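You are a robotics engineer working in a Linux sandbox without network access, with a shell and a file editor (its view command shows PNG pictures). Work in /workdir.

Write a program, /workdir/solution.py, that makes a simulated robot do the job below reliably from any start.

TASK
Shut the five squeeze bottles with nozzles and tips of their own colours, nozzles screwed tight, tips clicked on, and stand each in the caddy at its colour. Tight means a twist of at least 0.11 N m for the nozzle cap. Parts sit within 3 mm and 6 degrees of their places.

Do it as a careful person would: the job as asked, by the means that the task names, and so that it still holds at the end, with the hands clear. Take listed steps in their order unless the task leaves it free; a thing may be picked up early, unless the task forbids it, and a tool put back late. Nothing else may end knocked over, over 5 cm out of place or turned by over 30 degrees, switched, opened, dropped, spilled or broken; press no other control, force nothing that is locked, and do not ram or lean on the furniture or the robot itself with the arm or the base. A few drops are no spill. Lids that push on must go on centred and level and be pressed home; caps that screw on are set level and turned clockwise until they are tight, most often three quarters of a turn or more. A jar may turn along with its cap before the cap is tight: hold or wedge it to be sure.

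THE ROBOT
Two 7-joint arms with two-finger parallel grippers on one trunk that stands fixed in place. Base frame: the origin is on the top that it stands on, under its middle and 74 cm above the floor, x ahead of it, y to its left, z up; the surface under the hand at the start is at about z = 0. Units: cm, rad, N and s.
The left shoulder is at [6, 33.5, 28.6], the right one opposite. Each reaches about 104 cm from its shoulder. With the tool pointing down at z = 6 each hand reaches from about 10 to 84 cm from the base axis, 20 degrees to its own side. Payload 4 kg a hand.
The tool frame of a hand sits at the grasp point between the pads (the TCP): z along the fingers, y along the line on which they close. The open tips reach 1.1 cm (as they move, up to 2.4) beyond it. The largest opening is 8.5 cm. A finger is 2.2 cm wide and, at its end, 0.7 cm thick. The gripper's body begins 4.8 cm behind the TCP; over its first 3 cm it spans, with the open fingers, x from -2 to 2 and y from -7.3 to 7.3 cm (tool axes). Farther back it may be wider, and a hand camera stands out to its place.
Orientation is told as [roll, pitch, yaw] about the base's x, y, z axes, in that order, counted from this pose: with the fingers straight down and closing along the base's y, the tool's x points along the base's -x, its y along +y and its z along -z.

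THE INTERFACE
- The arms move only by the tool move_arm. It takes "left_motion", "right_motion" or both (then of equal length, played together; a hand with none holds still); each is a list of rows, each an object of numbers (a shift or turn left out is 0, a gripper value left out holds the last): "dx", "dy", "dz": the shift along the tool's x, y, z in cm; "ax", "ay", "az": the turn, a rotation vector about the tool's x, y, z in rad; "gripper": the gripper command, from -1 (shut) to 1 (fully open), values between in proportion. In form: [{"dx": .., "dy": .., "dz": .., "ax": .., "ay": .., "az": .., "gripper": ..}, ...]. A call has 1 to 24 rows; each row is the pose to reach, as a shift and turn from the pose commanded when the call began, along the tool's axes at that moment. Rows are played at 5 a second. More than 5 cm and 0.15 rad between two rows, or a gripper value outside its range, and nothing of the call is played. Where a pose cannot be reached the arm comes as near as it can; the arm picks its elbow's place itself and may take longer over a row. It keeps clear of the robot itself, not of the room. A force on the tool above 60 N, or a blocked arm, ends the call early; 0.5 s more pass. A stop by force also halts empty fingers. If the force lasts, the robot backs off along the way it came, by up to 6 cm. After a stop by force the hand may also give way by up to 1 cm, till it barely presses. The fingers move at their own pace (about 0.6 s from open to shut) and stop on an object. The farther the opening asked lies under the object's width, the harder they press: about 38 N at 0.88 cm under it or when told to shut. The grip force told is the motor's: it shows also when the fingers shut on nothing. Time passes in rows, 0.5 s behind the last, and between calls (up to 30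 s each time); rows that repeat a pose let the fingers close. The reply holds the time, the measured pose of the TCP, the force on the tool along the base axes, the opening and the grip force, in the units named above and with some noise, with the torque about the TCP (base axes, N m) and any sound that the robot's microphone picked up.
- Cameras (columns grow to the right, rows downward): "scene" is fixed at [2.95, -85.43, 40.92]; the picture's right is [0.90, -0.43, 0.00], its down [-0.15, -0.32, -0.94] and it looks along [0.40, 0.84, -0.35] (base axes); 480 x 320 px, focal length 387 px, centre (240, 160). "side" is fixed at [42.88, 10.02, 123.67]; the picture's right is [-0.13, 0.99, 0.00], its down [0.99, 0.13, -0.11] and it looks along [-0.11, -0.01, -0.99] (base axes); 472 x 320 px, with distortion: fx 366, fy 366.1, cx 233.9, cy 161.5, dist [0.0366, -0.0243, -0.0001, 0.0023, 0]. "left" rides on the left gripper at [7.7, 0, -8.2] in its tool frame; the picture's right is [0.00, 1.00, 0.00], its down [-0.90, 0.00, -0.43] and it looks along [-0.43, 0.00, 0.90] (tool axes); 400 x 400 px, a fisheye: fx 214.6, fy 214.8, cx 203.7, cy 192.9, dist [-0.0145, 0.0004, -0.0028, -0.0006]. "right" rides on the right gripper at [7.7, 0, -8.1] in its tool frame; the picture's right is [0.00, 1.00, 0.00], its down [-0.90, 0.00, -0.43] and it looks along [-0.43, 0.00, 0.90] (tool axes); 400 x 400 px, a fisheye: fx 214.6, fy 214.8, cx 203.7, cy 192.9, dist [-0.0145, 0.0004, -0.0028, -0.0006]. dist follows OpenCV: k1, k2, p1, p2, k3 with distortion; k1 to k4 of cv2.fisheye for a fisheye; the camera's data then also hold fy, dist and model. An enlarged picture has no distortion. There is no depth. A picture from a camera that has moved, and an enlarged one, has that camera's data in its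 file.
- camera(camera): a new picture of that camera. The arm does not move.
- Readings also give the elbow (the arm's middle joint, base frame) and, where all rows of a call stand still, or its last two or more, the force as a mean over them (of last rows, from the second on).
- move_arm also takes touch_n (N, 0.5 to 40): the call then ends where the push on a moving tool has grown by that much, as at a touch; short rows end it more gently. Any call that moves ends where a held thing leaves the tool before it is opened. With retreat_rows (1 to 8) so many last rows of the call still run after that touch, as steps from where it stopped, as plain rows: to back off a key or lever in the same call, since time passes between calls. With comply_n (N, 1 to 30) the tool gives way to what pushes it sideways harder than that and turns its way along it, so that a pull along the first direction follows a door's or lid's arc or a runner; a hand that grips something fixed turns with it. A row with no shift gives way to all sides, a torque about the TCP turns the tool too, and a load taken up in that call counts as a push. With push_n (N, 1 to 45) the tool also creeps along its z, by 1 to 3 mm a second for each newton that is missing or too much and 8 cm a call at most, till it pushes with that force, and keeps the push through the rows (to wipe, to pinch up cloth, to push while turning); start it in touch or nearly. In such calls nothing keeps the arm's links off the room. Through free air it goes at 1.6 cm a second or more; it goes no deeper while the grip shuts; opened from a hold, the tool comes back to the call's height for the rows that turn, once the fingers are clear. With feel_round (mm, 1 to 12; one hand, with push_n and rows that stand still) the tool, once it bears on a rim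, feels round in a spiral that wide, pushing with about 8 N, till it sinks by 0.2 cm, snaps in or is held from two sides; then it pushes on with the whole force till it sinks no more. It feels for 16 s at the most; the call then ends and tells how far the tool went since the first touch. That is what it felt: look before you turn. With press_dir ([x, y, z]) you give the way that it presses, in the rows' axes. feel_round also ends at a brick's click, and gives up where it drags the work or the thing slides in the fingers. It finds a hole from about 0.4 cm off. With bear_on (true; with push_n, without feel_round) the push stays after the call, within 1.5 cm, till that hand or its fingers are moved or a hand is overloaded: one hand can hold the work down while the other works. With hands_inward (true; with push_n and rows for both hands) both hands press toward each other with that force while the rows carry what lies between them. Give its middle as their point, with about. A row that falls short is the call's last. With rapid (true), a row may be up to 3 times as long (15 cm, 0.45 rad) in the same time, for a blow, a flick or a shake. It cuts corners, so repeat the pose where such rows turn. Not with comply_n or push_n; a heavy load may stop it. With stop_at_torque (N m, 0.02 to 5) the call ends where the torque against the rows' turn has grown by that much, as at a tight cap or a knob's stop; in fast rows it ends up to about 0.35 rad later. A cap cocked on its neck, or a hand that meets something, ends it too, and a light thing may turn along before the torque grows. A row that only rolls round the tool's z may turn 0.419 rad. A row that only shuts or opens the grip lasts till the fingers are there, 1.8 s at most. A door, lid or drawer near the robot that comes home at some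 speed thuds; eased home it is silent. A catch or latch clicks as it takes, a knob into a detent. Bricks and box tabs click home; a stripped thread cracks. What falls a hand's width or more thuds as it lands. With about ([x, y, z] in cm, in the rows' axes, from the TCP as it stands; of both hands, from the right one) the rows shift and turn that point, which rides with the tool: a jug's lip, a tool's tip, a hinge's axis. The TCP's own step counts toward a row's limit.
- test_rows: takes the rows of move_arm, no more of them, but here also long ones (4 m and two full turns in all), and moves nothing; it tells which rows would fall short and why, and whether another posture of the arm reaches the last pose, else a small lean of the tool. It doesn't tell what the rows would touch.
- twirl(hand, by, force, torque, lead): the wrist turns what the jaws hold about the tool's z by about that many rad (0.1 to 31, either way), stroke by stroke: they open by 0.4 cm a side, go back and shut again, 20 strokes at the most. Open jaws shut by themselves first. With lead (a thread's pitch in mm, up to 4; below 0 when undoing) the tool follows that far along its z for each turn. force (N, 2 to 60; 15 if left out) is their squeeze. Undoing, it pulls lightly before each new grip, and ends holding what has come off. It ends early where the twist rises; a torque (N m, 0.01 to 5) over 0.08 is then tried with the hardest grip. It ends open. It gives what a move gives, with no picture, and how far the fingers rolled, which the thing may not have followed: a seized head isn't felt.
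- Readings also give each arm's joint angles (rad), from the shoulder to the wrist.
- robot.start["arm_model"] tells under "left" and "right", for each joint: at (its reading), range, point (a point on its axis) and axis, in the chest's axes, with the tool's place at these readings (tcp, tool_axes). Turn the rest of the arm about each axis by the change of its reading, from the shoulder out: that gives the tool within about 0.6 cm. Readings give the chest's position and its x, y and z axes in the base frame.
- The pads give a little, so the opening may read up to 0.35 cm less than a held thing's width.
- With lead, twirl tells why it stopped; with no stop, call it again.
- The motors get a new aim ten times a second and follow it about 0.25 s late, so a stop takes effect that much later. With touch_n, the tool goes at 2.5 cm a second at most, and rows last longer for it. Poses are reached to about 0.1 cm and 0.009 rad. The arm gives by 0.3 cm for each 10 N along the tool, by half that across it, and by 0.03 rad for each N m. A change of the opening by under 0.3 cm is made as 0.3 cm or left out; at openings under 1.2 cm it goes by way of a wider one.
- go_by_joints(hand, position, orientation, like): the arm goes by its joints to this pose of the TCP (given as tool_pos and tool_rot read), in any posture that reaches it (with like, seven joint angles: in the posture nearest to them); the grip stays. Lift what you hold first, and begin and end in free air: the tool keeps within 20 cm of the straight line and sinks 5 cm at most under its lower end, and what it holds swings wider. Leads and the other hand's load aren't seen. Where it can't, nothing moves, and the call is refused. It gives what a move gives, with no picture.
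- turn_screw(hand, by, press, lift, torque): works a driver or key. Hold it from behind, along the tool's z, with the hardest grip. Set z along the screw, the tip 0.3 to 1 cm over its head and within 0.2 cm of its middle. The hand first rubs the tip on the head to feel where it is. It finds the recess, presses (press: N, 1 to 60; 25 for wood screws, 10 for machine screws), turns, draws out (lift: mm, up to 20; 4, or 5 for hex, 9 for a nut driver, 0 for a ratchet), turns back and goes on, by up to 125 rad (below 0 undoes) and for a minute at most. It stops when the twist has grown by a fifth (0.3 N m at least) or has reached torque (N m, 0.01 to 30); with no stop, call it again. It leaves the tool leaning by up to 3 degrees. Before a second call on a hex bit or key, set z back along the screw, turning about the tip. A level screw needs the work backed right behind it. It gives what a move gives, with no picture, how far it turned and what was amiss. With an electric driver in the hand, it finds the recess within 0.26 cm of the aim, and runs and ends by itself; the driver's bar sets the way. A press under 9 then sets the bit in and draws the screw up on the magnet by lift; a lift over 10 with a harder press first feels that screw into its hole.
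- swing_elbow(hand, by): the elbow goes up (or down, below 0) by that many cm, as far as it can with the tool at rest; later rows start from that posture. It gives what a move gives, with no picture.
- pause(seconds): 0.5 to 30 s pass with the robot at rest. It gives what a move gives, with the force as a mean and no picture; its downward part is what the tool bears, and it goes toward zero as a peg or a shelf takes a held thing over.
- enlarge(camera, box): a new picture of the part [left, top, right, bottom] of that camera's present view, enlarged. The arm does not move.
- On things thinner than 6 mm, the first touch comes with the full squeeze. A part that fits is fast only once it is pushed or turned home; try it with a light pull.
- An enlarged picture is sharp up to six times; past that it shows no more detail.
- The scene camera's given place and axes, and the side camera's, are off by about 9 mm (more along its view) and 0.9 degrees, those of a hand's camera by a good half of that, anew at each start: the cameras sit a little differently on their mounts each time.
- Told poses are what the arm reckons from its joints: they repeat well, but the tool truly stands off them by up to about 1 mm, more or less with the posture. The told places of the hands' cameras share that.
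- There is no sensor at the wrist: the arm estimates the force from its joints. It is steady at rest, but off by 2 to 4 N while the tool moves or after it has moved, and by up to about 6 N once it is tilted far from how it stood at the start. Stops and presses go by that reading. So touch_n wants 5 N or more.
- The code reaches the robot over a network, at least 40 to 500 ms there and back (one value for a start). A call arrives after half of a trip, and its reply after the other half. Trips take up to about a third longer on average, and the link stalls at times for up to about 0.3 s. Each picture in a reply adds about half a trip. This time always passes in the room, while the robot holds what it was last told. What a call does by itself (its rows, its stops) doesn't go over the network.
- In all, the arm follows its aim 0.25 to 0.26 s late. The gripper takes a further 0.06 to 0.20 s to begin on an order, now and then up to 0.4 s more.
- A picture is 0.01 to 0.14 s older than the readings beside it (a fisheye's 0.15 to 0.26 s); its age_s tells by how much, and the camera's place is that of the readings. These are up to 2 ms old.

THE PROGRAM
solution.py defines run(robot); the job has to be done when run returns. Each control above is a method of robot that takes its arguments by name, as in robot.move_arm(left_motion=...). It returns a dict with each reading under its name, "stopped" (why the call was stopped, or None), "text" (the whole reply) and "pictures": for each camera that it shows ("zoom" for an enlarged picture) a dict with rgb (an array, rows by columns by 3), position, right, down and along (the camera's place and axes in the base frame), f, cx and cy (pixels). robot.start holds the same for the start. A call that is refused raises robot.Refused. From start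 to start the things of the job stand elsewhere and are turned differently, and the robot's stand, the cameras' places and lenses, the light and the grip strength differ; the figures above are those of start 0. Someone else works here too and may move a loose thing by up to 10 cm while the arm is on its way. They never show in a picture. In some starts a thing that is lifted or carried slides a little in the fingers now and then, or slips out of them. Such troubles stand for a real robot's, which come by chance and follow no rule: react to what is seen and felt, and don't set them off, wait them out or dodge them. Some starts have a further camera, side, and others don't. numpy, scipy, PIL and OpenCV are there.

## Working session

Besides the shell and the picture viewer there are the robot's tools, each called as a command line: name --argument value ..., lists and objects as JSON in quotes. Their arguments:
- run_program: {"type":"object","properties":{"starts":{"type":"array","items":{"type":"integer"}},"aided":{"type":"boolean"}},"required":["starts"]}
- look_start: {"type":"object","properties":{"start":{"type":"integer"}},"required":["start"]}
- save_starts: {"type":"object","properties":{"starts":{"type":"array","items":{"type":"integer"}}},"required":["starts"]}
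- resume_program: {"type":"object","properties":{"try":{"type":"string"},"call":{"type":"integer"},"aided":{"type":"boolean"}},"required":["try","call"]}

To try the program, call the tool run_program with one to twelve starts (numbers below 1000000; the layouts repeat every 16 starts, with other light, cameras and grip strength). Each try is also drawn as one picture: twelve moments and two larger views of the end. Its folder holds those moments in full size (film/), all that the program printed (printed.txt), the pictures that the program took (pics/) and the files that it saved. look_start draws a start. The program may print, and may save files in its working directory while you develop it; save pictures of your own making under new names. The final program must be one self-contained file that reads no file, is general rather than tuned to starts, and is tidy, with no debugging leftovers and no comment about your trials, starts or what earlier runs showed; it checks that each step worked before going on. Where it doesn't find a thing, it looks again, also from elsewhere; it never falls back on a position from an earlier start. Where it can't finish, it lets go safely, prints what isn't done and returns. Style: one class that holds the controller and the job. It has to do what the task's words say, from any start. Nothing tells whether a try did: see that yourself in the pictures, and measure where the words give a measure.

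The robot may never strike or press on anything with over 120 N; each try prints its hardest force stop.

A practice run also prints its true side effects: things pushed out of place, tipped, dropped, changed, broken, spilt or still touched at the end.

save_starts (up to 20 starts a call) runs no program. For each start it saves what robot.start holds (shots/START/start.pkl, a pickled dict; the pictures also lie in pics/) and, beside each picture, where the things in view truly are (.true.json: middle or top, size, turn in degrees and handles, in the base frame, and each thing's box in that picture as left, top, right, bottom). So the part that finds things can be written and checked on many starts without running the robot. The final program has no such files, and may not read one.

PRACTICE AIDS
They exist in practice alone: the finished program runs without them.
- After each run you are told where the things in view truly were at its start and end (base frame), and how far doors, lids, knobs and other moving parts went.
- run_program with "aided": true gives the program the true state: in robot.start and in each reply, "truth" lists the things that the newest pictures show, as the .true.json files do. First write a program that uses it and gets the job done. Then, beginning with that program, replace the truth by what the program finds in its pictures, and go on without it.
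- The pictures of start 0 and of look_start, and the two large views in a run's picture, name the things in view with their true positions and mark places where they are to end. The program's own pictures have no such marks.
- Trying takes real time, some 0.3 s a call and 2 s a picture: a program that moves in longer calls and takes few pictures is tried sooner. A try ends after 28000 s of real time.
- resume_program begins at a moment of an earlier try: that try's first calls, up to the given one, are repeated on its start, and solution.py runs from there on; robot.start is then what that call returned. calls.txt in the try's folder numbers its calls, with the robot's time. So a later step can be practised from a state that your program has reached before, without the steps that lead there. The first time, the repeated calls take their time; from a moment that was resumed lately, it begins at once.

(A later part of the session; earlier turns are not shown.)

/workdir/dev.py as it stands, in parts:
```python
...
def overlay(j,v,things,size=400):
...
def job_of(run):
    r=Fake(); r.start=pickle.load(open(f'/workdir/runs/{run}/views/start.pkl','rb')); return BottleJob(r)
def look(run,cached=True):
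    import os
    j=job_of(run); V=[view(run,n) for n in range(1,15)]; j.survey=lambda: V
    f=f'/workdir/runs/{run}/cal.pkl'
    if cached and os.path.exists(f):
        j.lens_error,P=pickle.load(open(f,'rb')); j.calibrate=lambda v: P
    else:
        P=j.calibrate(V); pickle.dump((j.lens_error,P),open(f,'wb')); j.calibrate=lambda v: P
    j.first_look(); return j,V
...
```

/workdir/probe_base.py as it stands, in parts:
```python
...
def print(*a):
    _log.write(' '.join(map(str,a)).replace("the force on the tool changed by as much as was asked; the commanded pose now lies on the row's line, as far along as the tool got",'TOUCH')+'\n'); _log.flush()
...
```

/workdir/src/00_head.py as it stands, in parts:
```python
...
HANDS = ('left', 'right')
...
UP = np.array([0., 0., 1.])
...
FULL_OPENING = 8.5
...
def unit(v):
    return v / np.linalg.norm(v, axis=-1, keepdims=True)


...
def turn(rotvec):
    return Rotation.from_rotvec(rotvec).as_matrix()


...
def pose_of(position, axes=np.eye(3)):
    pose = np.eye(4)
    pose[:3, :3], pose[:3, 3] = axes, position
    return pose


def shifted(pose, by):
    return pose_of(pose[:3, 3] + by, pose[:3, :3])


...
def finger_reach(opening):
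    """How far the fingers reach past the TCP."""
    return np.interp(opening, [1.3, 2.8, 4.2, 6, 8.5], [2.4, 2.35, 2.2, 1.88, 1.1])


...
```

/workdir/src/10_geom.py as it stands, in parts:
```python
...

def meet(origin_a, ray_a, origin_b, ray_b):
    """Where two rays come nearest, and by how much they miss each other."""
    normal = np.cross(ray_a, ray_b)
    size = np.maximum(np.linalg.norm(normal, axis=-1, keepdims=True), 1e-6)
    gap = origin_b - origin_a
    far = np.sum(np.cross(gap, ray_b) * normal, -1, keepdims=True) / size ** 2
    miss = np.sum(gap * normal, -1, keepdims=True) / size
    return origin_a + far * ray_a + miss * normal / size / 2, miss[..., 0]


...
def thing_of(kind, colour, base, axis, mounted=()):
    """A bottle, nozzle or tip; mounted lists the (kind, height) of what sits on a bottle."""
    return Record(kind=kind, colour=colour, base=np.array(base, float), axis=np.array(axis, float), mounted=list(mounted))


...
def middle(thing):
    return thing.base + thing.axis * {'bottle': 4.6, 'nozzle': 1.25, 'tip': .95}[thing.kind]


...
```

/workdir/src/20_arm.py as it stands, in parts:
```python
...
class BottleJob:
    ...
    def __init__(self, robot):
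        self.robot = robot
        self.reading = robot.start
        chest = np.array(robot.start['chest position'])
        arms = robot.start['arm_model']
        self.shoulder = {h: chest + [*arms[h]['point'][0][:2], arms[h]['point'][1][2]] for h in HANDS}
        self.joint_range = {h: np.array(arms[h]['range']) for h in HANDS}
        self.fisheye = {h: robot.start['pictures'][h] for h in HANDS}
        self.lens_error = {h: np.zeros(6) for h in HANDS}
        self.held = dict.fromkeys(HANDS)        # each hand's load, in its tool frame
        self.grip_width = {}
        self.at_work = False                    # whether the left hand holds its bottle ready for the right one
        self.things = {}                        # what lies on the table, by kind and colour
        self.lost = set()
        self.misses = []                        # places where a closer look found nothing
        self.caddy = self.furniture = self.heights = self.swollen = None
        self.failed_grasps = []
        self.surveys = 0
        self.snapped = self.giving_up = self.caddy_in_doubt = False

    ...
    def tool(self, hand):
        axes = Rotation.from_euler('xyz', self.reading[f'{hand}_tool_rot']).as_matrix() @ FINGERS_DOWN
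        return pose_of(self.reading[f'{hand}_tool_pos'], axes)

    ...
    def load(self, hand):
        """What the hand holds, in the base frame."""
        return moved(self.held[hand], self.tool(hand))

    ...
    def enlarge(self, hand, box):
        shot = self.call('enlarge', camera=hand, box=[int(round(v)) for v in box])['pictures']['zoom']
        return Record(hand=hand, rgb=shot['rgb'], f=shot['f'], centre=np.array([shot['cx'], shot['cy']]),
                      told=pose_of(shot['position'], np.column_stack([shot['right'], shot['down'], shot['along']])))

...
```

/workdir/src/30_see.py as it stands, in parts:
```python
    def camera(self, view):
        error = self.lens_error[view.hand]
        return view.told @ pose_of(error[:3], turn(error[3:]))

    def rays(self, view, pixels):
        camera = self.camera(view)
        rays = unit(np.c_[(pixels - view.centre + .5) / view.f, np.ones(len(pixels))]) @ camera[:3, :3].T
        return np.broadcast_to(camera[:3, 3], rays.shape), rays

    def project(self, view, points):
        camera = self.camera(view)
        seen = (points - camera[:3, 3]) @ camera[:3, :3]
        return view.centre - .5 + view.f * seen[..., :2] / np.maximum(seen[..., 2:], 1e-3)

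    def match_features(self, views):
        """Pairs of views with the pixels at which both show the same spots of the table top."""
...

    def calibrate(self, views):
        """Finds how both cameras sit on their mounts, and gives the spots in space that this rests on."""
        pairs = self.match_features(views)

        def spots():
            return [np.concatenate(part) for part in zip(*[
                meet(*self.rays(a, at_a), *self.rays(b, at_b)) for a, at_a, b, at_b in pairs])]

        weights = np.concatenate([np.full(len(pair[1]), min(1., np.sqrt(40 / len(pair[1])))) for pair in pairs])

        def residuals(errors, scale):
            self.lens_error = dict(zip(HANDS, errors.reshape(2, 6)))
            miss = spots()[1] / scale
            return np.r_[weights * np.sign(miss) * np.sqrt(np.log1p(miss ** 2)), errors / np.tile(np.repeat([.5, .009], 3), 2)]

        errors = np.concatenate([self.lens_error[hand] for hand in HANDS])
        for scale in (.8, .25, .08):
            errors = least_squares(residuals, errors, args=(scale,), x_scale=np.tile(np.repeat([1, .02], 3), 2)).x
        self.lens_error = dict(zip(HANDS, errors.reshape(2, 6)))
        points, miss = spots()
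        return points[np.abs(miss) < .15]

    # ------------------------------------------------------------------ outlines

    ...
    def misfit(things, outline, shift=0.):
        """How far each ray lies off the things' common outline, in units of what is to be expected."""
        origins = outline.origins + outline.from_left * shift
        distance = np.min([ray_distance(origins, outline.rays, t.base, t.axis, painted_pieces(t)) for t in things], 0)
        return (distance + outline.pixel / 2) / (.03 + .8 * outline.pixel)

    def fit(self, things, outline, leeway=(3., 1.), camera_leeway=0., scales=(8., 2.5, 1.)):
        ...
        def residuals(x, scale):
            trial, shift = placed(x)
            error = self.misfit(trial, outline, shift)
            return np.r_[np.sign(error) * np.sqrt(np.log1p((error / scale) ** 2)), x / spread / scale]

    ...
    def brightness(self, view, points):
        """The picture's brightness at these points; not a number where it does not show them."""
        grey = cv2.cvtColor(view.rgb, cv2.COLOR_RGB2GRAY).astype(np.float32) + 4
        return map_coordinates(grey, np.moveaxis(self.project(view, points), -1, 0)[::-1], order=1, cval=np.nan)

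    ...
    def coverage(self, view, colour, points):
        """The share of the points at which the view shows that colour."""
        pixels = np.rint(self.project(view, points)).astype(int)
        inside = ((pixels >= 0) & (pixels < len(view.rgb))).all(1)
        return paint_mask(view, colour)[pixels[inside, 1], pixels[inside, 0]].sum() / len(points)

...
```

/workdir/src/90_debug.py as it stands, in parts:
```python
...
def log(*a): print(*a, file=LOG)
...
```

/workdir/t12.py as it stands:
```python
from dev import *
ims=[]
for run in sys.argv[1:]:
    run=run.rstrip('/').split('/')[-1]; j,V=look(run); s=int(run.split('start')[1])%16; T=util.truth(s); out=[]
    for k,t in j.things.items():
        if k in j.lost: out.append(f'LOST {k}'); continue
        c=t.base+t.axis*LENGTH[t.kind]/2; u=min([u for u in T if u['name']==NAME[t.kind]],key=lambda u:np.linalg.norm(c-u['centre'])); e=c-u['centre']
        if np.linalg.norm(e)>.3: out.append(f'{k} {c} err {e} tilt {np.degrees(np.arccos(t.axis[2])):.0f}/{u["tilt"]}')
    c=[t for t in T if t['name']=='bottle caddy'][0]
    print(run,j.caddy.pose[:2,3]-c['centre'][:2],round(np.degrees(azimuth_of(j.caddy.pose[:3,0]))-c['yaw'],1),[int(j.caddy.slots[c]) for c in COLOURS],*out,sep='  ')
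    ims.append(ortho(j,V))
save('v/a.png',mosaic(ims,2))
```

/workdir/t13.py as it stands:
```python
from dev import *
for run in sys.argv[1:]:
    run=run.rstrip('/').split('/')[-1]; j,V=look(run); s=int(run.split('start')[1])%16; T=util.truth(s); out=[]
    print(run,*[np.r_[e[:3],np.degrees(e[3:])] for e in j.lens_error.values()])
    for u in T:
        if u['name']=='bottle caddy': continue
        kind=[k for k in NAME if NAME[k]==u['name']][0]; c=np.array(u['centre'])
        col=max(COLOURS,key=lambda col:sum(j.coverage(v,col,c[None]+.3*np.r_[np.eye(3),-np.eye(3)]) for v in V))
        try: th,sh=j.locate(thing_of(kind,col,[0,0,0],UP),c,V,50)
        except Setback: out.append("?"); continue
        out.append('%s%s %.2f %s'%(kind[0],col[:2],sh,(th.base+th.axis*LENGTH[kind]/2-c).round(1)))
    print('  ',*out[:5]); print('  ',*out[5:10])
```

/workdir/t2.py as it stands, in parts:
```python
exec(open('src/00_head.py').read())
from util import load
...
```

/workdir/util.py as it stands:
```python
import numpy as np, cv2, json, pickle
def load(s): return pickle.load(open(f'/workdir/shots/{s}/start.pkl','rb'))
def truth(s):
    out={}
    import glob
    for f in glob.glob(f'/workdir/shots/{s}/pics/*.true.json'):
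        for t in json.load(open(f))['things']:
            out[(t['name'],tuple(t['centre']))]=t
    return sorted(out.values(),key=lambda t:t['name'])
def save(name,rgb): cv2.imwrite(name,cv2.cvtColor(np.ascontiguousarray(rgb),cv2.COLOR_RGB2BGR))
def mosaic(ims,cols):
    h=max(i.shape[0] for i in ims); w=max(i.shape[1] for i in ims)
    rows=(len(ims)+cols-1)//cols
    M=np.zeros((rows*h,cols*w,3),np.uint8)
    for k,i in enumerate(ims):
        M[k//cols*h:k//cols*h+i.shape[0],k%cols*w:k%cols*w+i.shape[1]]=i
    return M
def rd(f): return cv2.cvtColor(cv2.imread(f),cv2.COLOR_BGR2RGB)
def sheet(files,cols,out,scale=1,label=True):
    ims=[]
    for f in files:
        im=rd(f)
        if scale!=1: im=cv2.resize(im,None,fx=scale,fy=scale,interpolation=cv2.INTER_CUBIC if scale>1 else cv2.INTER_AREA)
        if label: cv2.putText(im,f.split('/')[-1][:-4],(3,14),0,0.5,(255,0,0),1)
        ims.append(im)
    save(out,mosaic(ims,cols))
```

View /workdir/v/a.png

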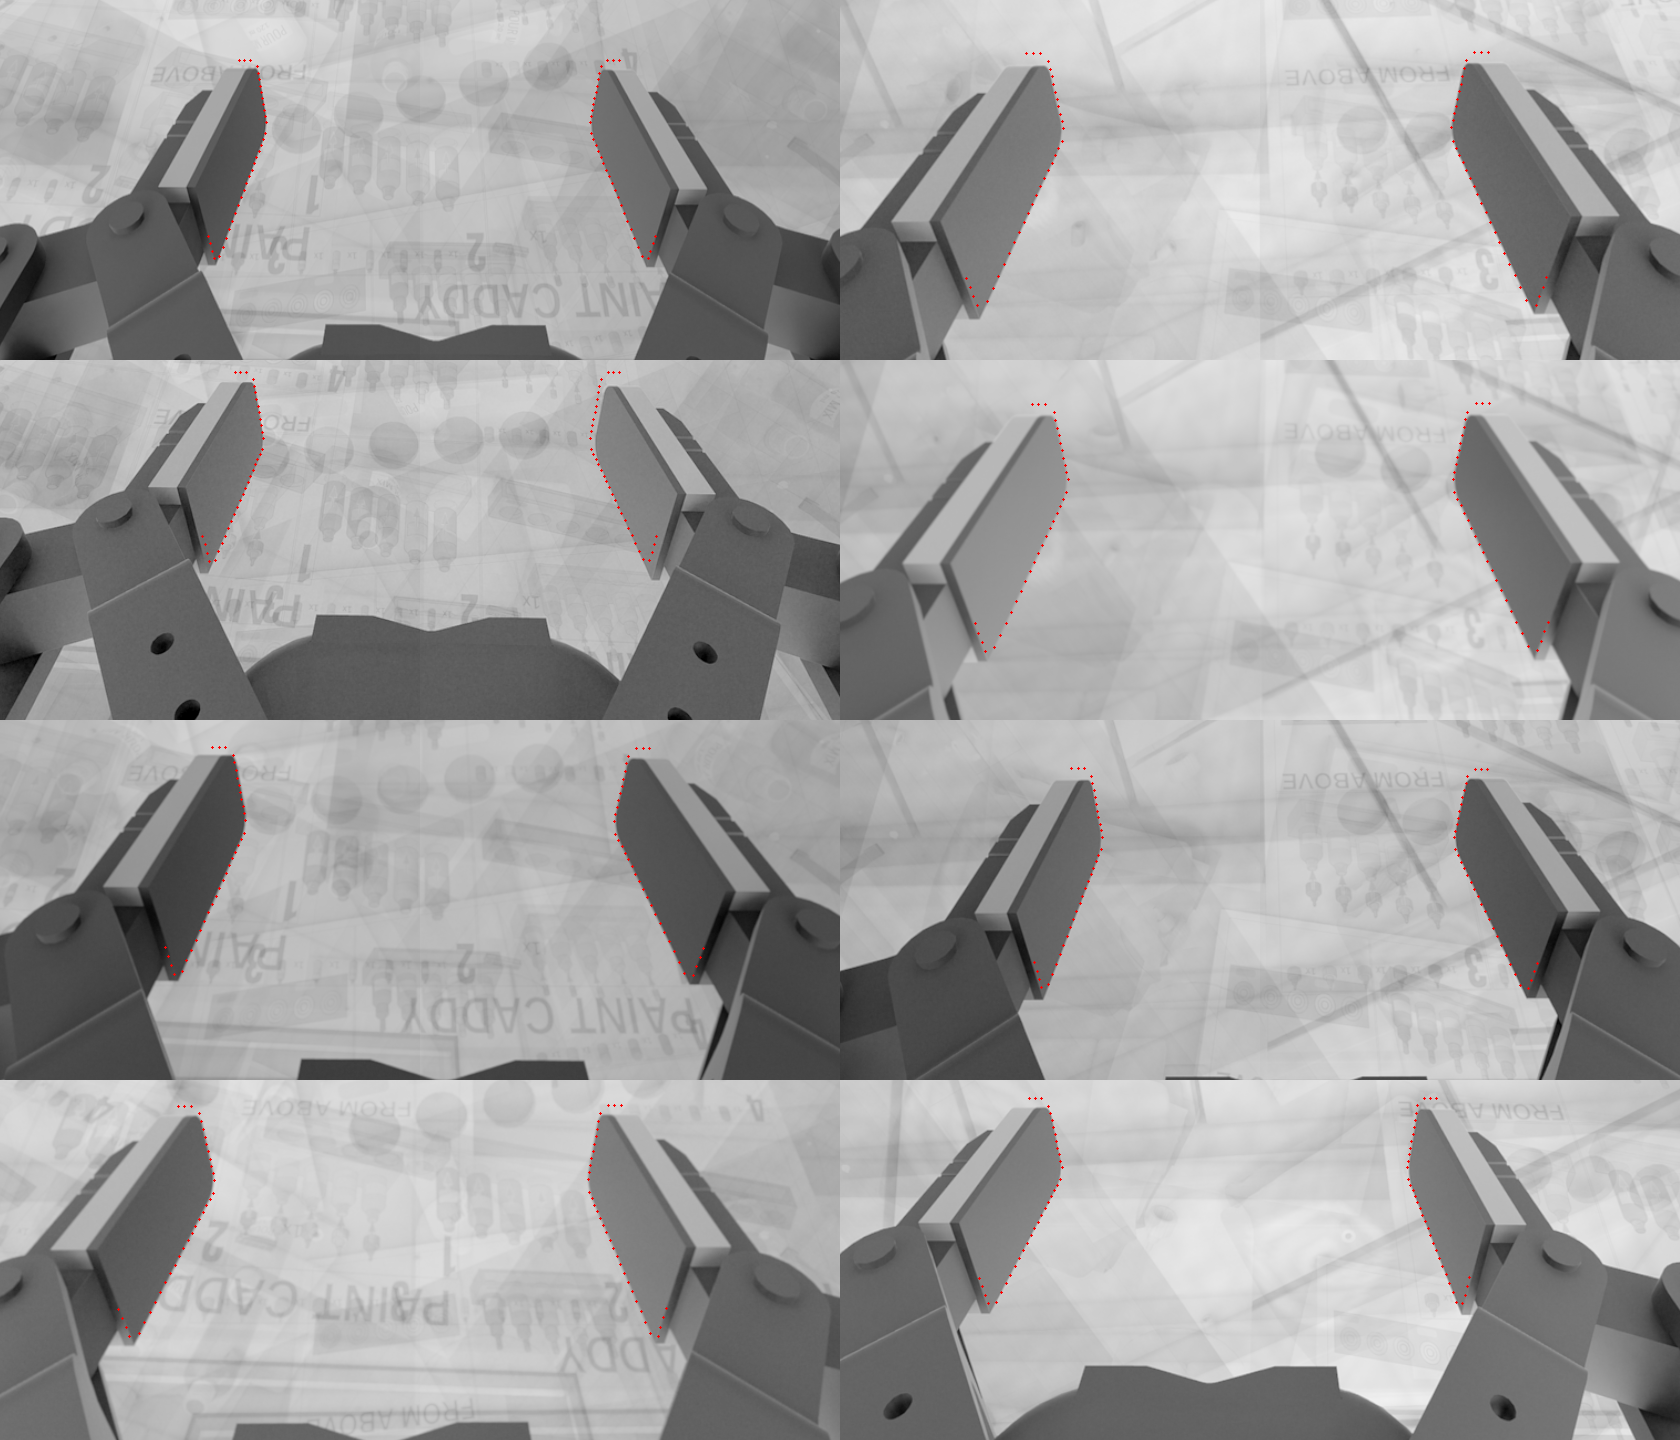

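```bash
cd /workdir && python - <<'E'
import re
p='src/30_see.py'; s=open(p).read()
a=s.index('    def calibrate(self, views):'); b=s.index('    # ------------------------------------------------------------------ outlines')
s=s[:a]+'''    def sight_pads(self, views):
        """Finds the edges of the open pads in the mean of one hand's views.

        Gives that view, in the tool's frame, the pixels, and a point and the direction of the edge for each.
        """
        hand, end = views[0].hand, finger_reach(FULL_OPENING)
        view = Record(hand=hand, rgb=np.mean([v.rgb for v in views], 0).astype(np.float32), f=views[0].f,
                      centre=views[0].centre, told=self.lens_mount[hand])
        edges = [((x, y, end), (1, 0, 0), (0, -.3 * y, 1)) for x in np.linspace(-.7, .6, 8) for y in (-4.25, 4.25)]
        edges += [((-1.1, y, end - z), (0, 0, 1), (-1, -.3 * y, 0)) for z in np.linspace(.5, 3.3, 12) for y in (-4.25, 4.25)]
        points, directions, outward = np.array(edges).transpose(1, 0, 2)
        outward = unit(outward)
        for span, width in ((1.8, .15), (.3, .06)):
            trials = points + np.array(list(itertools.product(np.linspace(-span, span, 25), repeat=3)))[:, None]
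            contrast = np.log(self.brightness(view, trials + width * outward) / self.brightness(view, trials - width * outward))
            points = trials[np.argmax(np.nan_to_num(contrast).mean(1))]
        across = points[:, None] + np.linspace(-.25, .25, 101)[:, None] * outward[:, None]
        profile = self.brightness(view, across)
        found = across[np.arange(len(points)), 6 + np.argmax(profile[:, 12:] - profile[:, :-12], 1)]
        return view, self.project(view, found), np.array(edges)[:, 0], directions

    def calibrate(self, views):
        """Finds how both cameras sit on their mounts, and gives the spots in space that this rests on."""
        pairs = self.match_features(views)
        pads = [self.sight_pads([view for view in views if view.hand == hand]) for hand in HANDS]
        weights = np.concatenate([np.full(len(pair[1]), min(1., np.sqrt(40 / len(pair[1])))) for pair in pairs])

        def spots():
            return [np.concatenate(part) for part in zip(*[
                meet(*self.rays(a, at_a), *self.rays(b, at_b)) for a, at_a, b, at_b in pairs])]

        def residuals(errors, scale):
            self.lens_error = dict(zip(HANDS, errors.reshape(2, 6)))
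            edges = np.concatenate([meet(*self.rays(view, pixels), *edge)[1] for view, pixels, *edge in pads])
            return np.r_[weights * softened(spots()[1] / scale), softened(3 * edges / scale),
                         errors / np.tile(np.repeat([.5, .009], 3), 2)]

        errors = np.concatenate([self.lens_error[hand] for hand in HANDS])
        for scale in (.8, .25, .08):
            errors = least_squares(residuals, errors, args=(scale,), x_scale=np.tile(np.repeat([1, .02], 3), 2)).x
        self.lens_error = dict(zip(HANDS, errors.reshape(2, 6)))
        points, miss = spots()
        return points[np.abs(miss) < .15]

'''+s[b:]
s=s.replace("""            error = self.misfit(trial, outline, shift)
            return np.r_[np.sign(error) * np.sqrt(np.log1p((error / scale) ** 2)), x / spread / scale]""","""            return np.r_[softened(self.misfit(trial, outline, shift) / scale), x / spread / scale]""")
open(p,'w').write(s)
p='src/10_geom.py'; s=open(p).read()
s=s.replace('def meet(','''def softened(errors):
    """Residuals for a least-squares fit in which outliers weigh little."""
    return np.sign(errors) * np.sqrt(np.log1p(errors ** 2))


def meet(''')
open(p,'w').write(s)
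p='src/20_arm.py'; s=open(p).read()
s=s.replace("""        self.lens_error =""","""        self.lens_mount = {h: np.linalg.inv(self.tool(h)) @ camera_pose(self.fisheye[h]) for h in HANDS}
        self.lens_error =""",1)
s=s.replace("""centre=np.array([shot['cx'], shot['cy']]),
                      told=pose_of(shot['position'], np.column_stack([shot['right'], shot['down'], shot['along']])))""","""centre=np.array([shot['cx'], shot['cy']]), told=camera_pose(shot))""")
open(p,'w').write(s)
p='src/00_head.py'; s=open(p).read()
s=s.replace('def shifted(','''def camera_pose(picture):
    return pose_of(picture['position'], np.column_stack([picture['right'], picture['down'], picture['along']]))


def shifted(''')
open(p,'w').write(s)
E
rm runs/017_*/cal.pkl; time python t13.py runs/017_*
```

```text
017_start0 [ 0.04 -0.48 -1.12  0.05 -0.39 -0.18] [-0.02  0.17  1.06  0.48  0.32  0.24]
   npi 0.76 [-0.   0.   0.1] nye 0.85 [0. 0. 0.] nor 0.65 [-0.1  0.   0.2] nte 0.83 [0. 0. 0.] npu 0.83 [-0.  -0.1  0.3]
   bpi 0.50 [ 0.  -0.1 -0.2] ? bor 0.60 [-0.  -0.2 -0.2] bte 0.57 [-0.  -0.2  0.2] bpu 0.45 [ 0.1  0.  -0.5]
017_start1 [-0.19  0.35 -0.52 -0.12 -0.57 -0.45] [ 0.06  0.33  0.95  0.29 -0.17  0.21]
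   npi 0.70 [-0.  0. -0.] nye 0.81 [-0.   0.1  0.1] nor 0.61 [ 0.1  0.  -0.2] nte 0.52 [ 0.1  0.  -0.1] npu 0.80 [0.1 0.  0.2]
   bpi 0.38 [ 0.2  0.1 -0.5] bye 0.66 [ 0.1  0.3 -0.5] bor 0.61 [ 0.1  0.1 -0.5] bte 0.36 [ 0.2  0.2 -0.7] bpu 0.54 [ 0.2  0.1 -0.3]
017_start2 [-0.5   0.53  0.52 -0.36  0.32 -0.33] [-0.33 -0.16  0.01 -0.28 -0.21  0.24]
   npi 0.75 [ 0.   0.  -0.2] nye 0.75 [ 0.   0.  -0.2] nor 0.59 [ 0.1 -0.  -0.3] nte 0.85 [ 0.1  0.  -0.3] npu 0.85 [ 0.1  0.  -0. ]
   bpi 0.44 [ 0.   0.2 -0.2] bye 0.50 [-0.1  0.1 -0.1] bor 0.49 [-0.   0.2 -0.2] bte 0.37 [ 0.2  0.1 -0.4] bpu 0.46 [-0.1  0.2 -0.3]
017_start3 [ 0.35  0.41  0.61 -0.29  0.27  0.13] [ 0.63  0.67 -0.27  0.15  0.03 -0.22]
   npi 0.84 [ 0.1 -0.  -0.1] nye 0.84 [-0.  0. -0.] nor 0.76 [ 0.2 -0.  -0.1] nte 0.86 [ 0.2 -0.1 -0.1] npu 0.82 [ 0.1  0.  -0.1]
   bpi 0.47 [ 0.3  0.1 -0.2] bye 0.61 [ 0.2  0.1 -0.1] bor 0.64 [ 0.2 -0.   0. ] bte 0.55 [ 0.2 -0.  -0.2] bpu 0.70 [ 0.2  0.1 -0.1]
017_start4 [-0.24  0.02 -0.38 -0.17  0.2   0.04] [ 0.54 -0.17  0.2   0.26 -0.36 -0.17]
   npi 0.77 [ 0.  -0.  -0.1] nye 0.66 [0.  0.1 0.1] nor 0.75 [-0.  0. -0.] nte 0.71 [ 0.1  0.  -0.2] npu 0.89 [ 0.   0.  -0.1]
   bpi 0.51 [ 0.3 -0.  -0.2] bye 0.56 [ 0.2 -0.1 -0. ] bor 0.50 [ 0.2  0.  -0.3] bte 0.15 [ 2.4 -3.1  0.6] ?
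017_start5 [ 0.2   0.02 -0.38  0.59 -0.25  0.15] [-0.17 -0.43  0.65 -0.18  0.23  0.39]
   npi 0.76 [-0.1 -0.   0. ] nye 0.83 [0.  0.1 0.1] nor 0.60 [ 0.   0.1 -0.1] nte 0.81 [0.  0.1 0.1] npu 0.85 [ 0.   0.1 -0. ]
   bpi 0.40 [-0.1 -0.1 -0. ] bye 0.50 [-0.1  0.1  0.1] bor 0.41 [-0.2  0.2 -0.1] bte 0.39 [-0.2 -0.2 -0.6] bpu 0.34 [-0.5 -2.4  1.7]
017_start6 [-0.11  0.18 -0.24  0.06  0.31  0.26] [ 0.12  0.04 -0.71 -0.08 -0.61 -0.37]
   npi 0.78 [-0.1 -0.   0.1] nye 0.70 [-0.  -0.1 -0.2] nor 0.77 [-0. -0. -0.] nte 0.83 [-0.1 -0.2 -0.3] npu 0.76 [-0.1  0.  -0.3]
   bpi 0.47 [-0.1  0.2 -0.2] bye 0.37 [-0.   0.3 -0.4] bor 0.48 [ 0.   0.2 -0.3] bte 0.51 [-0.1 -0.  -0.2] bpu 0.39 [ 0.1  0.3 -0.6]
017_start7 [-0.41 -0.35 -0.19 -0.43  0.04 -0.56] [-0.08 -0.17  0.95  0.38  0.26 -0.57]
   npi 0.74 [-0.1 -0.  -0. ] nye 0.83 [-0.  -0.1 -0. ] nor 0.61 [-0.2  0.  -0.1] nte 0.76 [-0.  0.  0.] npu 0.89 [-0. -0.  0.]
   bpi 0.43 [ 0.3 -0.1 -0.6] ? bor 0.47 [ 0.2 -0.1 -0.5] bte 0.30 [ 0.1 -0.2 -0.8] bpu 0.29 [ 0.3  0.1 -1. ]
real	4m10.259s
user	4m40.609s
sys	0m12.242s
```

```bash
cd /workdir && cat > t16.py <<'E'
from dev import *
import os
for run in sys.argv[1:]:
    run=run.rstrip('/').split('/')[-1]; j=job_of(run); V=[view(run,n) for n in range(1,15)]
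    f=f'runs/{run}/pairs.pkl'
    if not os.path.exists(f): pickle.dump([(a.number,pa,b.number,pb) for a,pa,b,pb in j.match_features(V)],open(f,'wb'))
    pairs=[(V[a-1],pa,V[b-1],pb) for a,pa,b,pb in pickle.load(open(f,'rb'))]
    pads=[j.sight_pads([v for v in V if v.hand==h]) for h in HANDS]
    def res(e):
        j.lens_error=dict(zip(HANDS,e.reshape(2,6)))
        return np.r_[softened(np.concatenate([meet(*j.rays(v,px),*ed)[1] for v,px,*ed in pads])/.03),e/np.tile(np.repeat([.5,.009],3),2)]
    r=least_squares(res,np.zeros(12),x_scale=np.tile(np.repeat([1,.02],3),2)); res(r.x)
    print(run,'pads',*[np.r_[e[:3],np.degrees(e[3:])] for e in j.lens_error.values()],[np.abs(meet(*j.rays(v,px),*ed)[1]).max().round(3) for v,px,*ed in pads])
    j.lens_error=pickle.load(open(f'runs/{run}/cal.pkl','rb'))[0]
    print('     joint',*[np.r_[e[:3],np.degrees(e[3:])] for e in j.lens_error.values()],[np.median(np.abs(meet(*j.rays(v,px),*ed)[1])).round(3) for v,px,*ed in pads])
    if run[-1] in '17':
      for a,pa,b,pb in pairs:
        P,m=meet(*j.rays(a,pa),*j.rays(b,pb)); 
        if len(m)>25: print('    ',a.number,b.number,len(m),np.percentile(m,[25,50,75]),np.median(P,0))
E
python t16.py runs/017_*
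```

```text
017_start0 pads [-0.03 -0.49 -1.06  0.01 -0.08 -0.21] [-0.    0.12  1.08  0.14  0.22  0.25] [np.float64(0.01), np.float64(0.009)]
     joint [ 0.04 -0.48 -1.12  0.05 -0.39 -0.18] [-0.02  0.17  1.06  0.48  0.32  0.24] [np.float64(0.011), np.float64(0.003)]
017_start1 pads [-0.22  0.52 -0.87 -0.08 -0.52 -0.58] [ 0.02  0.28  0.98  0.07 -0.04 -0.  ] [np.float64(0.013), np.float64(0.008)]
     joint [-0.19  0.35 -0.52 -0.12 -0.57 -0.45] [ 0.06  0.33  0.95  0.29 -0.17  0.21] [np.float64(0.008), np.float64(0.006)]
     1 2 37 [0.06 0.08 0.12] [57.43 -9.8  11.35]
     1 6 39 [0.04 0.1  0.16] [ 36.67 -22.3    1.39]
     1 7 95 [-0.11 -0.07 -0.03] [53.96  1.95  4.79]
     1 8 78 [-0.19 -0.05  0.04] [56.4   1.28  8.69]
     3 4 55 [-0.04  0.02  0.05] [ 28.21 -33.12   0.76]
     4 5 36 [-0.2  -0.13 -0.07] [ 24.6  -37.02  -0.46]
     6 7 102 [-0.07 -0.02  0.03] [ 33.8  -11.97   4.18]
     8 9 82 [-0.06  0.05  0.17] [58.89 15.03 10.28]
     8 13 40 [-0.02  0.03  0.07] [40.45 10.46  4.2 ]
     8 14 29 [-0.08 -0.03  0.02] [54.49 20.5   4.46]
     9 10 26 [-0.01  0.13  0.15] [52.5  26.53  3.84]
     9 13 34 [-0.03  0.01  0.04] [54.87 10.44  4.83]
     9 14 31 [-0.12 -0.02  0.02] [54.61 21.58  3.69]
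     10 11 59 [-0.07 -0.    0.05] [28.52 38.83  2.4 ]
     10 12 31 [-0.05  0.02  0.16] [27.9  51.85  1.83]
     11 12 82 [-0.04  0.02  0.13] [29.56 44.59  3.4 ]
     13 14 106 [-0.02  0.03  0.08] [36.53 16.65  3.45]
017_start2 pads [-0.41  0.55  0.53 -0.22 -0.09 -0.21] [-0.36 -0.13 -0.02 -0.04 -0.08  0.25] [np.float64(0.011), np.float64(0.008)]
     joint [-0.5   0.53  0.52 -0.36  0.32 -0.33] [-0.33 -0.16  0.01 -0.28 -0.21  0.24] [np.float64(0.009), np.float64(0.004)]
017_start3 pads [ 0.37  0.43  0.58 -0.07  0.16  0.08] [ 0.62  0.62 -0.25 -0.06  0.06 -0.22] [np.float64(0.006), np.float64(0.007)]
     joint [ 0.35  0.41  0.61 -0.29  0.27  0.13] [ 0.63  0.67 -0.27  0.15  0.03 -0.22] [np.float64(0.007), np.float64(0.003)]
017_start4 pads [-0.11 -0.04 -0.69 -0.06  0.04  0.02] [ 0.5  -0.2   0.25  0.12 -0.17 -0.22] [np.float64(0.009), np.float64(0.007)]
     joint [-0.24  0.02 -0.38 -0.17  0.2   0.04] [ 0.54 -0.17  0.2   0.26 -0.36 -0.17] [np.float64(0.093), np.float64(0.009)]
017_start5 pads [ 0.15 -0.16 -0.1   0.09 -0.11 -0.  ] [-0.16 -0.38  0.64  0.05  0.22  0.5 ] [np.float64(0.015), np.float64(0.006)]
     joint [ 0.2   0.02 -0.38  0.59 -0.25  0.15] [-0.17 -0.43  0.65 -0.18  0.23  0.39] [np.float64(0.018), np.float64(0.007)]
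017_start6 pads [-0.07  0.16 -0.18 -0.05  0.07  0.26] [ 0.04  0.06 -0.73 -0.02 -0.27 -0.41] [np.float64(0.007), np.float64(0.006)]
     joint [-0.11  0.18 -0.24  0.06  0.31  0.26] [ 0.12  0.04 -0.71 -0.08 -0.61 -0.37] [np.float64(0.011), np.float64(0.005)]
017_start7 pads [-0.36 -0.11 -0.57 -0.02 -0.09 -0.35] [-0.   -0.2   0.99  0.18 -0.   -0.3 ] [np.float64(0.013), np.float64(0.01)]
     joint [-0.41 -0.35 -0.19 -0.43  0.04 -0.56] [-0.08 -0.17  0.95  0.38  0.26 -0.57] [np.float64(0.006), np.float64(0.008)]
     1 2 158 [-0.05 -0.01  0.02] [ 58.84 -13.29  12.08]
     1 6 51 [-0.04  0.02  0.07] [ 39.78 -17.06   2.85]
     1 7 106 [-0.02  0.01  0.05] [54.29 -1.03  5.36]
     1 8 140 [-0.1   0.01  0.08] [58.29 -2.69 11.46]
     1 13 35 [-0.17 -0.01  0.08] [52.91 10.08  5.68]
     1 14 56 [-0.08  0.01  0.06] [53.95 11.32  4.88]
     2 3 28 [-0.04  0.02  0.07] [ 37.13 -35.38   0.98]
     3 4 104 [-0.04  0.    0.04] [ 28.72 -43.4    1.26]
     3 5 61 [-0.14  0.02  0.08] [ 28.26 -45.94   1.23]
     4 5 95 [-0.03  0.02  0.06] [ 28.21 -42.54   1.52]
     6 7 115 [-0.04  0.01  0.04] [ 28.54 -15.08   3.51]
     7 14 42 [-0.22 -0.05  0.  ] [53.82  1.27  4.88]
     8 9 84 [-0.08 -0.03 -0.01] [56.63 11.83  7.23]
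     8 13 50 [0.03 0.07 0.09] [50.7  11.98  4.65]
     8 14 92 [0.01 0.05 0.07] [54.37 10.76  5.66]
     9 13 57 [-0.12 -0.06  0.05] [54.15 10.82  4.07]
     9 14 37 [-0.08 -0.01  0.08] [54.65 11.3   4.82]
     10 11 28 [-0.01  0.12  0.72] [31.7  38.38  3.18]
     11 12 73 [-0.    0.01  0.05] [13.88 39.08  3.92]
     13 14 143 [-0.05  0.02  0.11] [38.13 12.74  4.23]
```

```bash
cd /workdir && python - <<'E'
p='src/30_see.py'; s=open(p).read()
s=s.replace("""        error = self.lens_error[view.hand]
        return view.told @ pose_of(error[:3], turn(error[3:]))""","""        return view.told @ self.lens_error[view.hand]""")
a=s.index("        def residuals(errors, scale):"); b=s.index("        points, miss = spots()")
s=s[:a]+'''        def residuals(errors, scale):
            self.lens_error = {hand: pose_of(error[:3], turn(error[3:])) for hand, error in zip(HANDS, errors.reshape(2, 6))}
            edges = np.concatenate([meet(*self.rays(view, pixels), *edge)[1] for view, pixels, *edge in pads]) / .004
            return np.r_[weights * softened(spots()[1] / scale), edges / (1 + edges ** 2) ** .25, errors / spread]

        errors, spread = np.zeros(12), np.tile(np.repeat([.5, .009], 3), 2)
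        for scale in (.6, .2, .08):
            errors = least_squares(residuals, errors, args=(scale,), x_scale=spread, ftol=1e-5).x
'''+s[b:]
open(p,'w').write(s)
p='src/20_arm.py'; s=open(p).read()
s=s.replace("{h: np.zeros(6) for h in HANDS}","{h: np.eye(4) for h in HANDS}")
open(p,'w').write(s)
s=open('t13.py').read()
s=s.replace("*[np.r_[e[:3],np.degrees(e[3:])] for e in j.lens_error.values()]","*[np.r_[e[:3,3],np.degrees(Rotation.from_matrix(e[:3,:3]).as_rotvec())] for e in j.lens_error.values()]")
open('t13.py','w').write(s)
E
rm runs/017_*/cal.pkl; export OMP_NUM_THREADS=1 OPENBLAS_NUM_THREADS=1; time (python t13.py runs/017_start[0-3] > o1 & python t13.py runs/017_start[4-7] > o2; wait); cat o1 o2
```

```text
017_start0 [ 0.05 -0.48 -1.07  0.05 -0.4  -0.15] [-0.02  0.18  1.06  0.49  0.33  0.23]
   npi 0.77 [-0.   0.   0.1] nye 0.85 [0. 0. 0.] nor 0.66 [-0.1  0.   0.2] nte 0.83 [0.  0.1 0. ] npu 0.82 [-0.  -0.1  0.3]
   bpi 0.49 [ 0.  -0.1 -0.3] ? bor 0.58 [ 0.  -0.2 -0.3] bte 0.55 [-0.  -0.2  0.2] bpu 0.43 [ 0.1  0.  -0.6]
017_start1 [-0.22  0.54 -0.88  0.01 -0.5  -0.55] [ 0.05  0.28  0.98  0.02 -0.17  0.14]
   npi 0.69 [ 0.1 -0.  -0.2] nye 0.68 [ 0.2  0.  -0.1] nor 0.63 [ 0.2 -0.  -0.2] nte 0.64 [ 0.1  0.1 -0.1] npu 0.67 [ 0.2 -0.  -0.1]
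   bpi 0.39 [ 0.1  0.2 -0.1] bye 0.68 [0.  0.2 0. ] bor 0.63 [ 0.1  0.1 -0.1] bte 0.34 [ 0.2  0.2 -0.3] bpu 0.53 [0.3 0.1 0.1]
017_start2 [-0.5   0.54  0.54 -0.34  0.31 -0.35] [-0.33 -0.17 -0.   -0.27 -0.22  0.26]
   npi 0.75 [ 0.   0.  -0.2] nye 0.75 [ 0.   0.  -0.1] nor 0.59 [ 0.1 -0.  -0.3] nte 0.85 [ 0.1  0.  -0.3] npu 0.85 [ 0.1  0.  -0. ]
   bpi 0.44 [ 0.   0.2 -0.3] bye 0.50 [-0.1  0.2 -0.2] bor 0.48 [ 0.   0.2 -0.2] bte 0.37 [ 0.2  0.1 -0.4] bpu 0.46 [-0.1  0.2 -0.3]
017_start3 [ 0.35  0.39  0.59 -0.31  0.27  0.11] [ 0.63  0.66 -0.26  0.15  0.02 -0.21]
   npi 0.84 [ 0.1 -0.  -0.1] nye 0.83 [-0.  0. -0.] nor 0.75 [ 0.2 -0.  -0.1] nte 0.86 [ 0.2 -0.1 -0.1] npu 0.82 [ 0.1  0.  -0. ]
   bpi 0.47 [ 0.3  0.1 -0.2] bye 0.61 [ 0.2  0.1 -0. ] bor 0.64 [ 0.1 -0.   0.1] bte 0.54 [ 0.2 -0.  -0.1] bpu 0.70 [ 0.2  0.1 -0.1]
017_start4 [-0.13 -0.09 -0.67 -0.36  0.08 -0.04] [ 0.57 -0.21  0.25  0.04 -0.45 -0.11]
   npi 0.66 [ 0.1 -0.2 -0.1] nye 0.67 [0.1 0.  0. ] nor 0.60 [ 0.1 -0.1 -0.3] nte 0.75 [ 0.2 -0.  -0.1] npu 0.70 [ 0.2 -0.1 -0.2]
   bpi 0.50 [0.2 0.  0.1] bye 0.52 [ 0.1 -0.1  0.2] bor 0.49 [ 0.1  0.  -0. ] bte 0.14 [ 2.4 -3.2  0.7] ?
017_start5 [ 0.19 -0.1  -0.13  0.41 -0.26  0.11] [-0.17 -0.41  0.66 -0.13  0.22  0.42]
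   npi 0.74 [-0.   0.  -0.1] nye 0.82 [0.  0.1 0.1] nor 0.60 [ 0.   0.1 -0.1] nte 0.81 [0.  0.1 0.1] npu 0.85 [ 0.   0.1 -0. ]
   bpi 0.37 [-0.  -0.  -0.4] bye 0.48 [-0.1  0.1 -0.2] bor 0.42 [-0.1  0.2 -0.3] bte 0.35 [-0.1 -0.2 -0.7] bpu 0.36 [ 0.  -4.2  1. ]
017_start6 [-0.12  0.18 -0.19  0.09  0.31  0.23] [ 0.12  0.06 -0.73 -0.03 -0.61 -0.33]
   npi 0.76 [-0.1 -0.   0.2] nye 0.69 [-0.  -0.  -0.2] nor 0.75 [-0. -0.  0.] nte 0.83 [-0.1 -0.1 -0.4] npu 0.76 [-0.1  0.  -0.3]
   bpi 0.47 [-0.1  0.2 -0.3] bye 0.38 [-0.   0.3 -0.5] bor 0.48 [ 0.   0.2 -0.3] bte 0.51 [-0.1 -0.  -0.1] bpu 0.38 [ 0.1  0.3 -0.6]
017_start7 [-0.42 -0.15 -0.54 -0.23  0.08 -0.56] [-0.08 -0.18  0.98  0.31  0.25 -0.53]
   npi 0.69 [-0.1 -0.  -0.1] nye 0.82 [ 0.  -0.2 -0.1] nor 0.60 [-0.2 -0.  -0.2] nte 0.76 [ 0.  0. -0.] npu 0.85 [ 0.  -0.1 -0. ]
   bpi 0.44 [ 0.2 -0.1 -0.2] ? bor 0.53 [ 0.1 -0.1 -0.2] bte 0.35 [ 0.1 -0.3 -0.5] bpu 0.30 [ 0.2  0.1 -0.4]
real	2m10.853s
user	4m10.317s
sys	0m3.548s
```

```bash
cd /workdir && export OMP_NUM_THREADS=1 OPENBLAS_NUM_THREADS=1; sed -i "s#save('v/a.png',mosaic(ims,2))#save('v/o_'+run[-1]+'.png',mosaic(ims,2))#" t12.py; time (python t12.py runs/017_start[0-3] > o1 & python t12.py runs/017_start[4-7] > o2; wait); cat o1 o2
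```

```text
017_start0  [-0.27 -0.11]  -0.1  [-2, -1, 0, 1, 2]  ('bottle', 'pink') [40.74 44.97  6.4 ] err [-0.06 -0.33  0.  ] tilt 0/0  ('bottle', 'purple') [29.95 40.09  5.5 ] err [ 0.15  0.09 -0.9 ] tilt 0/0
017_start1  [-0.06  0.05]  0.4  [-2, -1, 0, 1, 2]
017_start2  [-0.19  0.1 ]  0.1  [-2, -1, 0, 1, 2]  ('bottle', 'teal') [28.42 27.63  5.5 ] err [ 0.32  0.13 -0.9 ] tilt 0/0  ('tip', 'teal') [ 25.29 -18.39   0.73] err [-0.01 -0.19 -0.87] tilt 97/90
017_start3  [-0.05 -0.05]  -0.5  [-2, -1, 0, 1, 2]
017_start4  [0.11 0.18]  -0.3  [-2, -1, 0, 1, 2]  ('tip', 'pink') [56.21 43.87  0.88] err [43.51 60.67  0.18] tilt 73/90
017_start5  [-0.12 -0.22]  0.3  [-2, -1, 0, 1, 2]  LOST ('bottle', 'teal')  LOST ('bottle', 'purple')
017_start6  [-0.04 -0.12]  -0.1  [-2, -1, 0, 1, 2]  LOST ('bottle', 'yellow')  ('bottle', 'purple') [28.72 40.13  5.5 ] err [ 0.12  0.43 -0.9 ] tilt 0/0
017_start7  [ 0.21 -0.  ]  -0.1  [-2, -1, 0, 1, 2]  LOST ('bottle', 'teal')  ('bottle', 'purple') [28.96 32.17  5.5 ] err [ 0.36  0.17 -0.9 ] tilt 0/0  ('nozzle', 'orange') [ 34.04 -32.01   2.53] err [-0.26 -0.01  0.23] tilt 83/90
real	0m58.890s
user	1m52.190s
sys	0m2.997s
```

View /workdir/v/o_3.png

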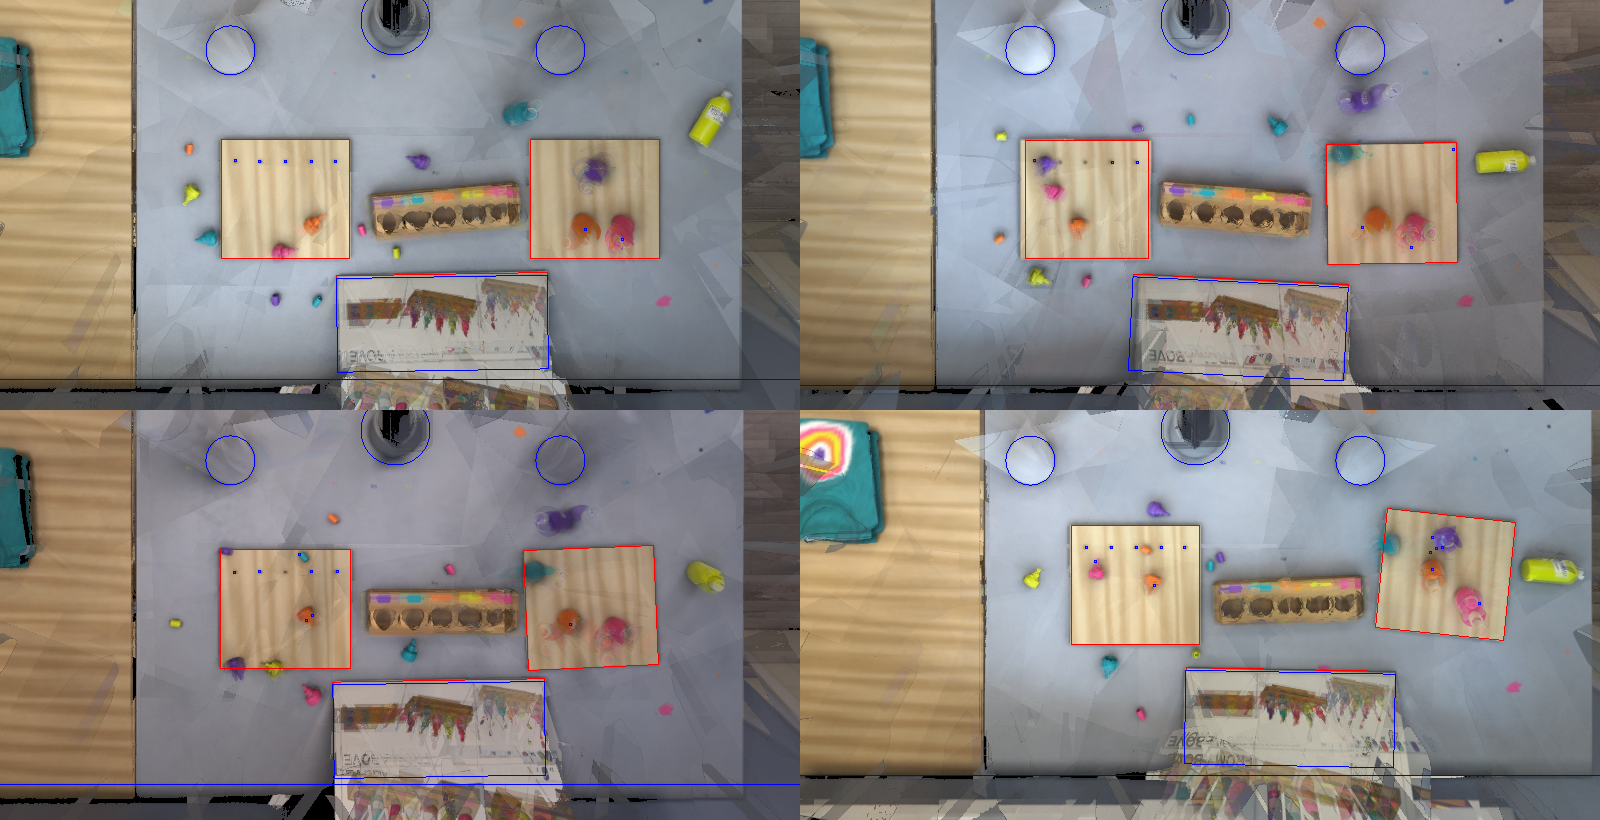

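View /workdir/v/o_7.png

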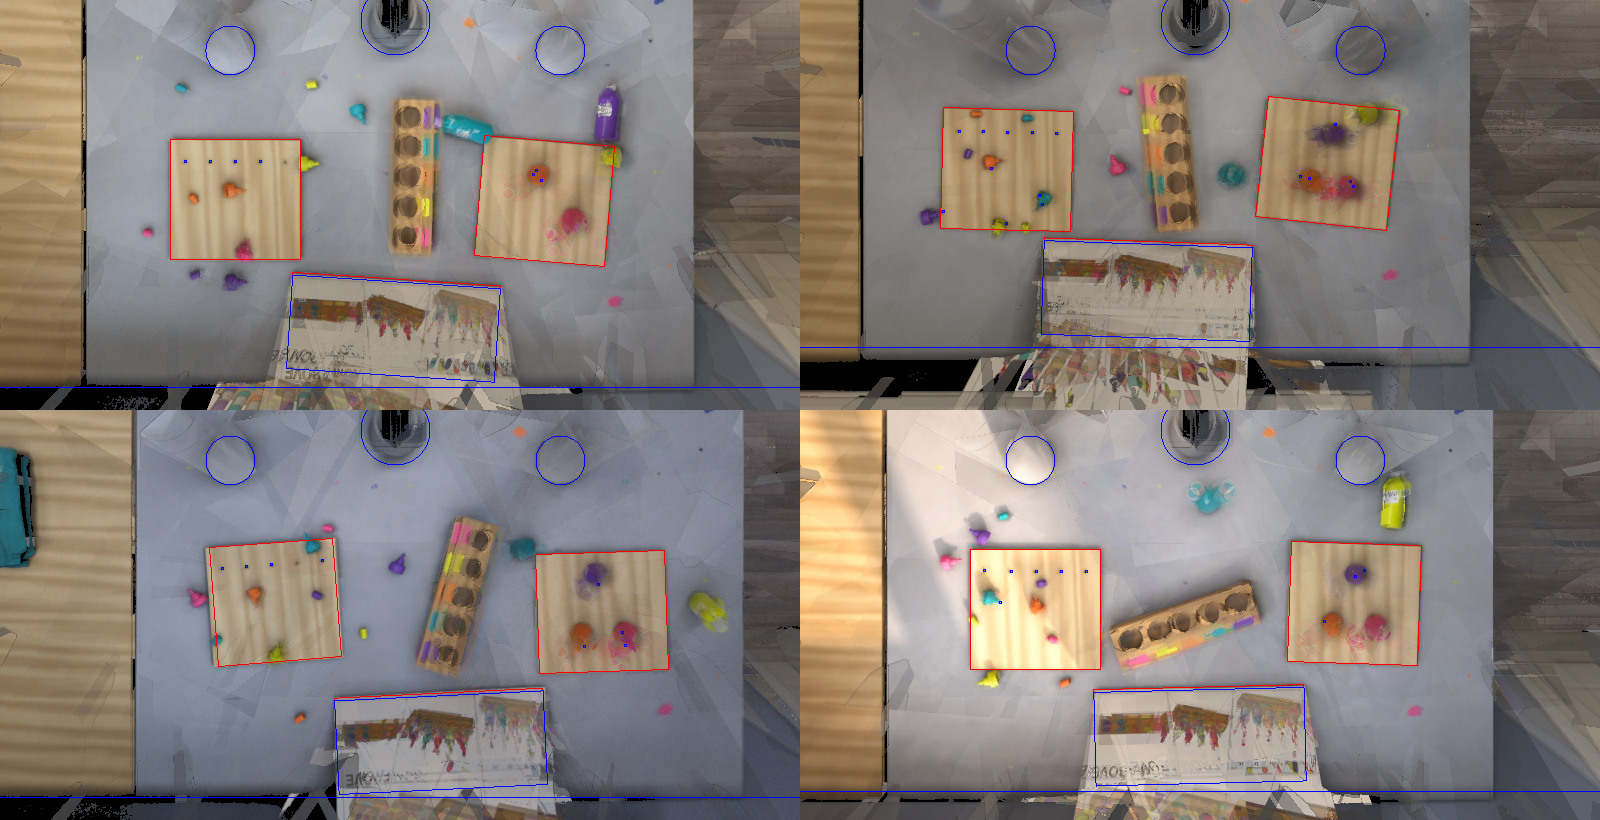

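```bash
cd /workdir && cat > t17.py <<'E'
from dev import *
ims=[]
for s,col,base in ((0,'purple',(29.8,40,.9)),(5,'purple',None),(7,'teal',None),(6,'yellow',None)):
    run=f'017_start{s}'; j=job_of(run); V=[view(run,n) for n in range(1,15)]; j.lens_error=pickle.load(open(f'runs/{run}/cal.pkl','rb'))[0]
    T=[u for u in util.truth(s) if u['name']=='squeeze bottle']
    u=max(T,key=lambda u:sum(j.coverage(v,col,u['centre']+np.r_[np.eye(3),-np.eye(3)]) for v in V))
    t=thing_of('bottle',col,np.array(u['centre'])-5.5*UP,UP); n=0
    for v in V:
        p=j.project(v,middle(t)[None])[0]
        if (p>0).all() and (p<840).all() and n<6:
            im=np.pad(overlay(j,v,[t],1680),((130,130),(130,130),(0,0))); x,y=(2*p).astype(int); ims.append(im[y:y+260,x:x+260]); n+=1
    ims+=[np.zeros((260,260,3),'u1')]*(6-n)
save('v/a.png',mosaic(ims,6))
E
python t17.py
```

```text
(no output)
```

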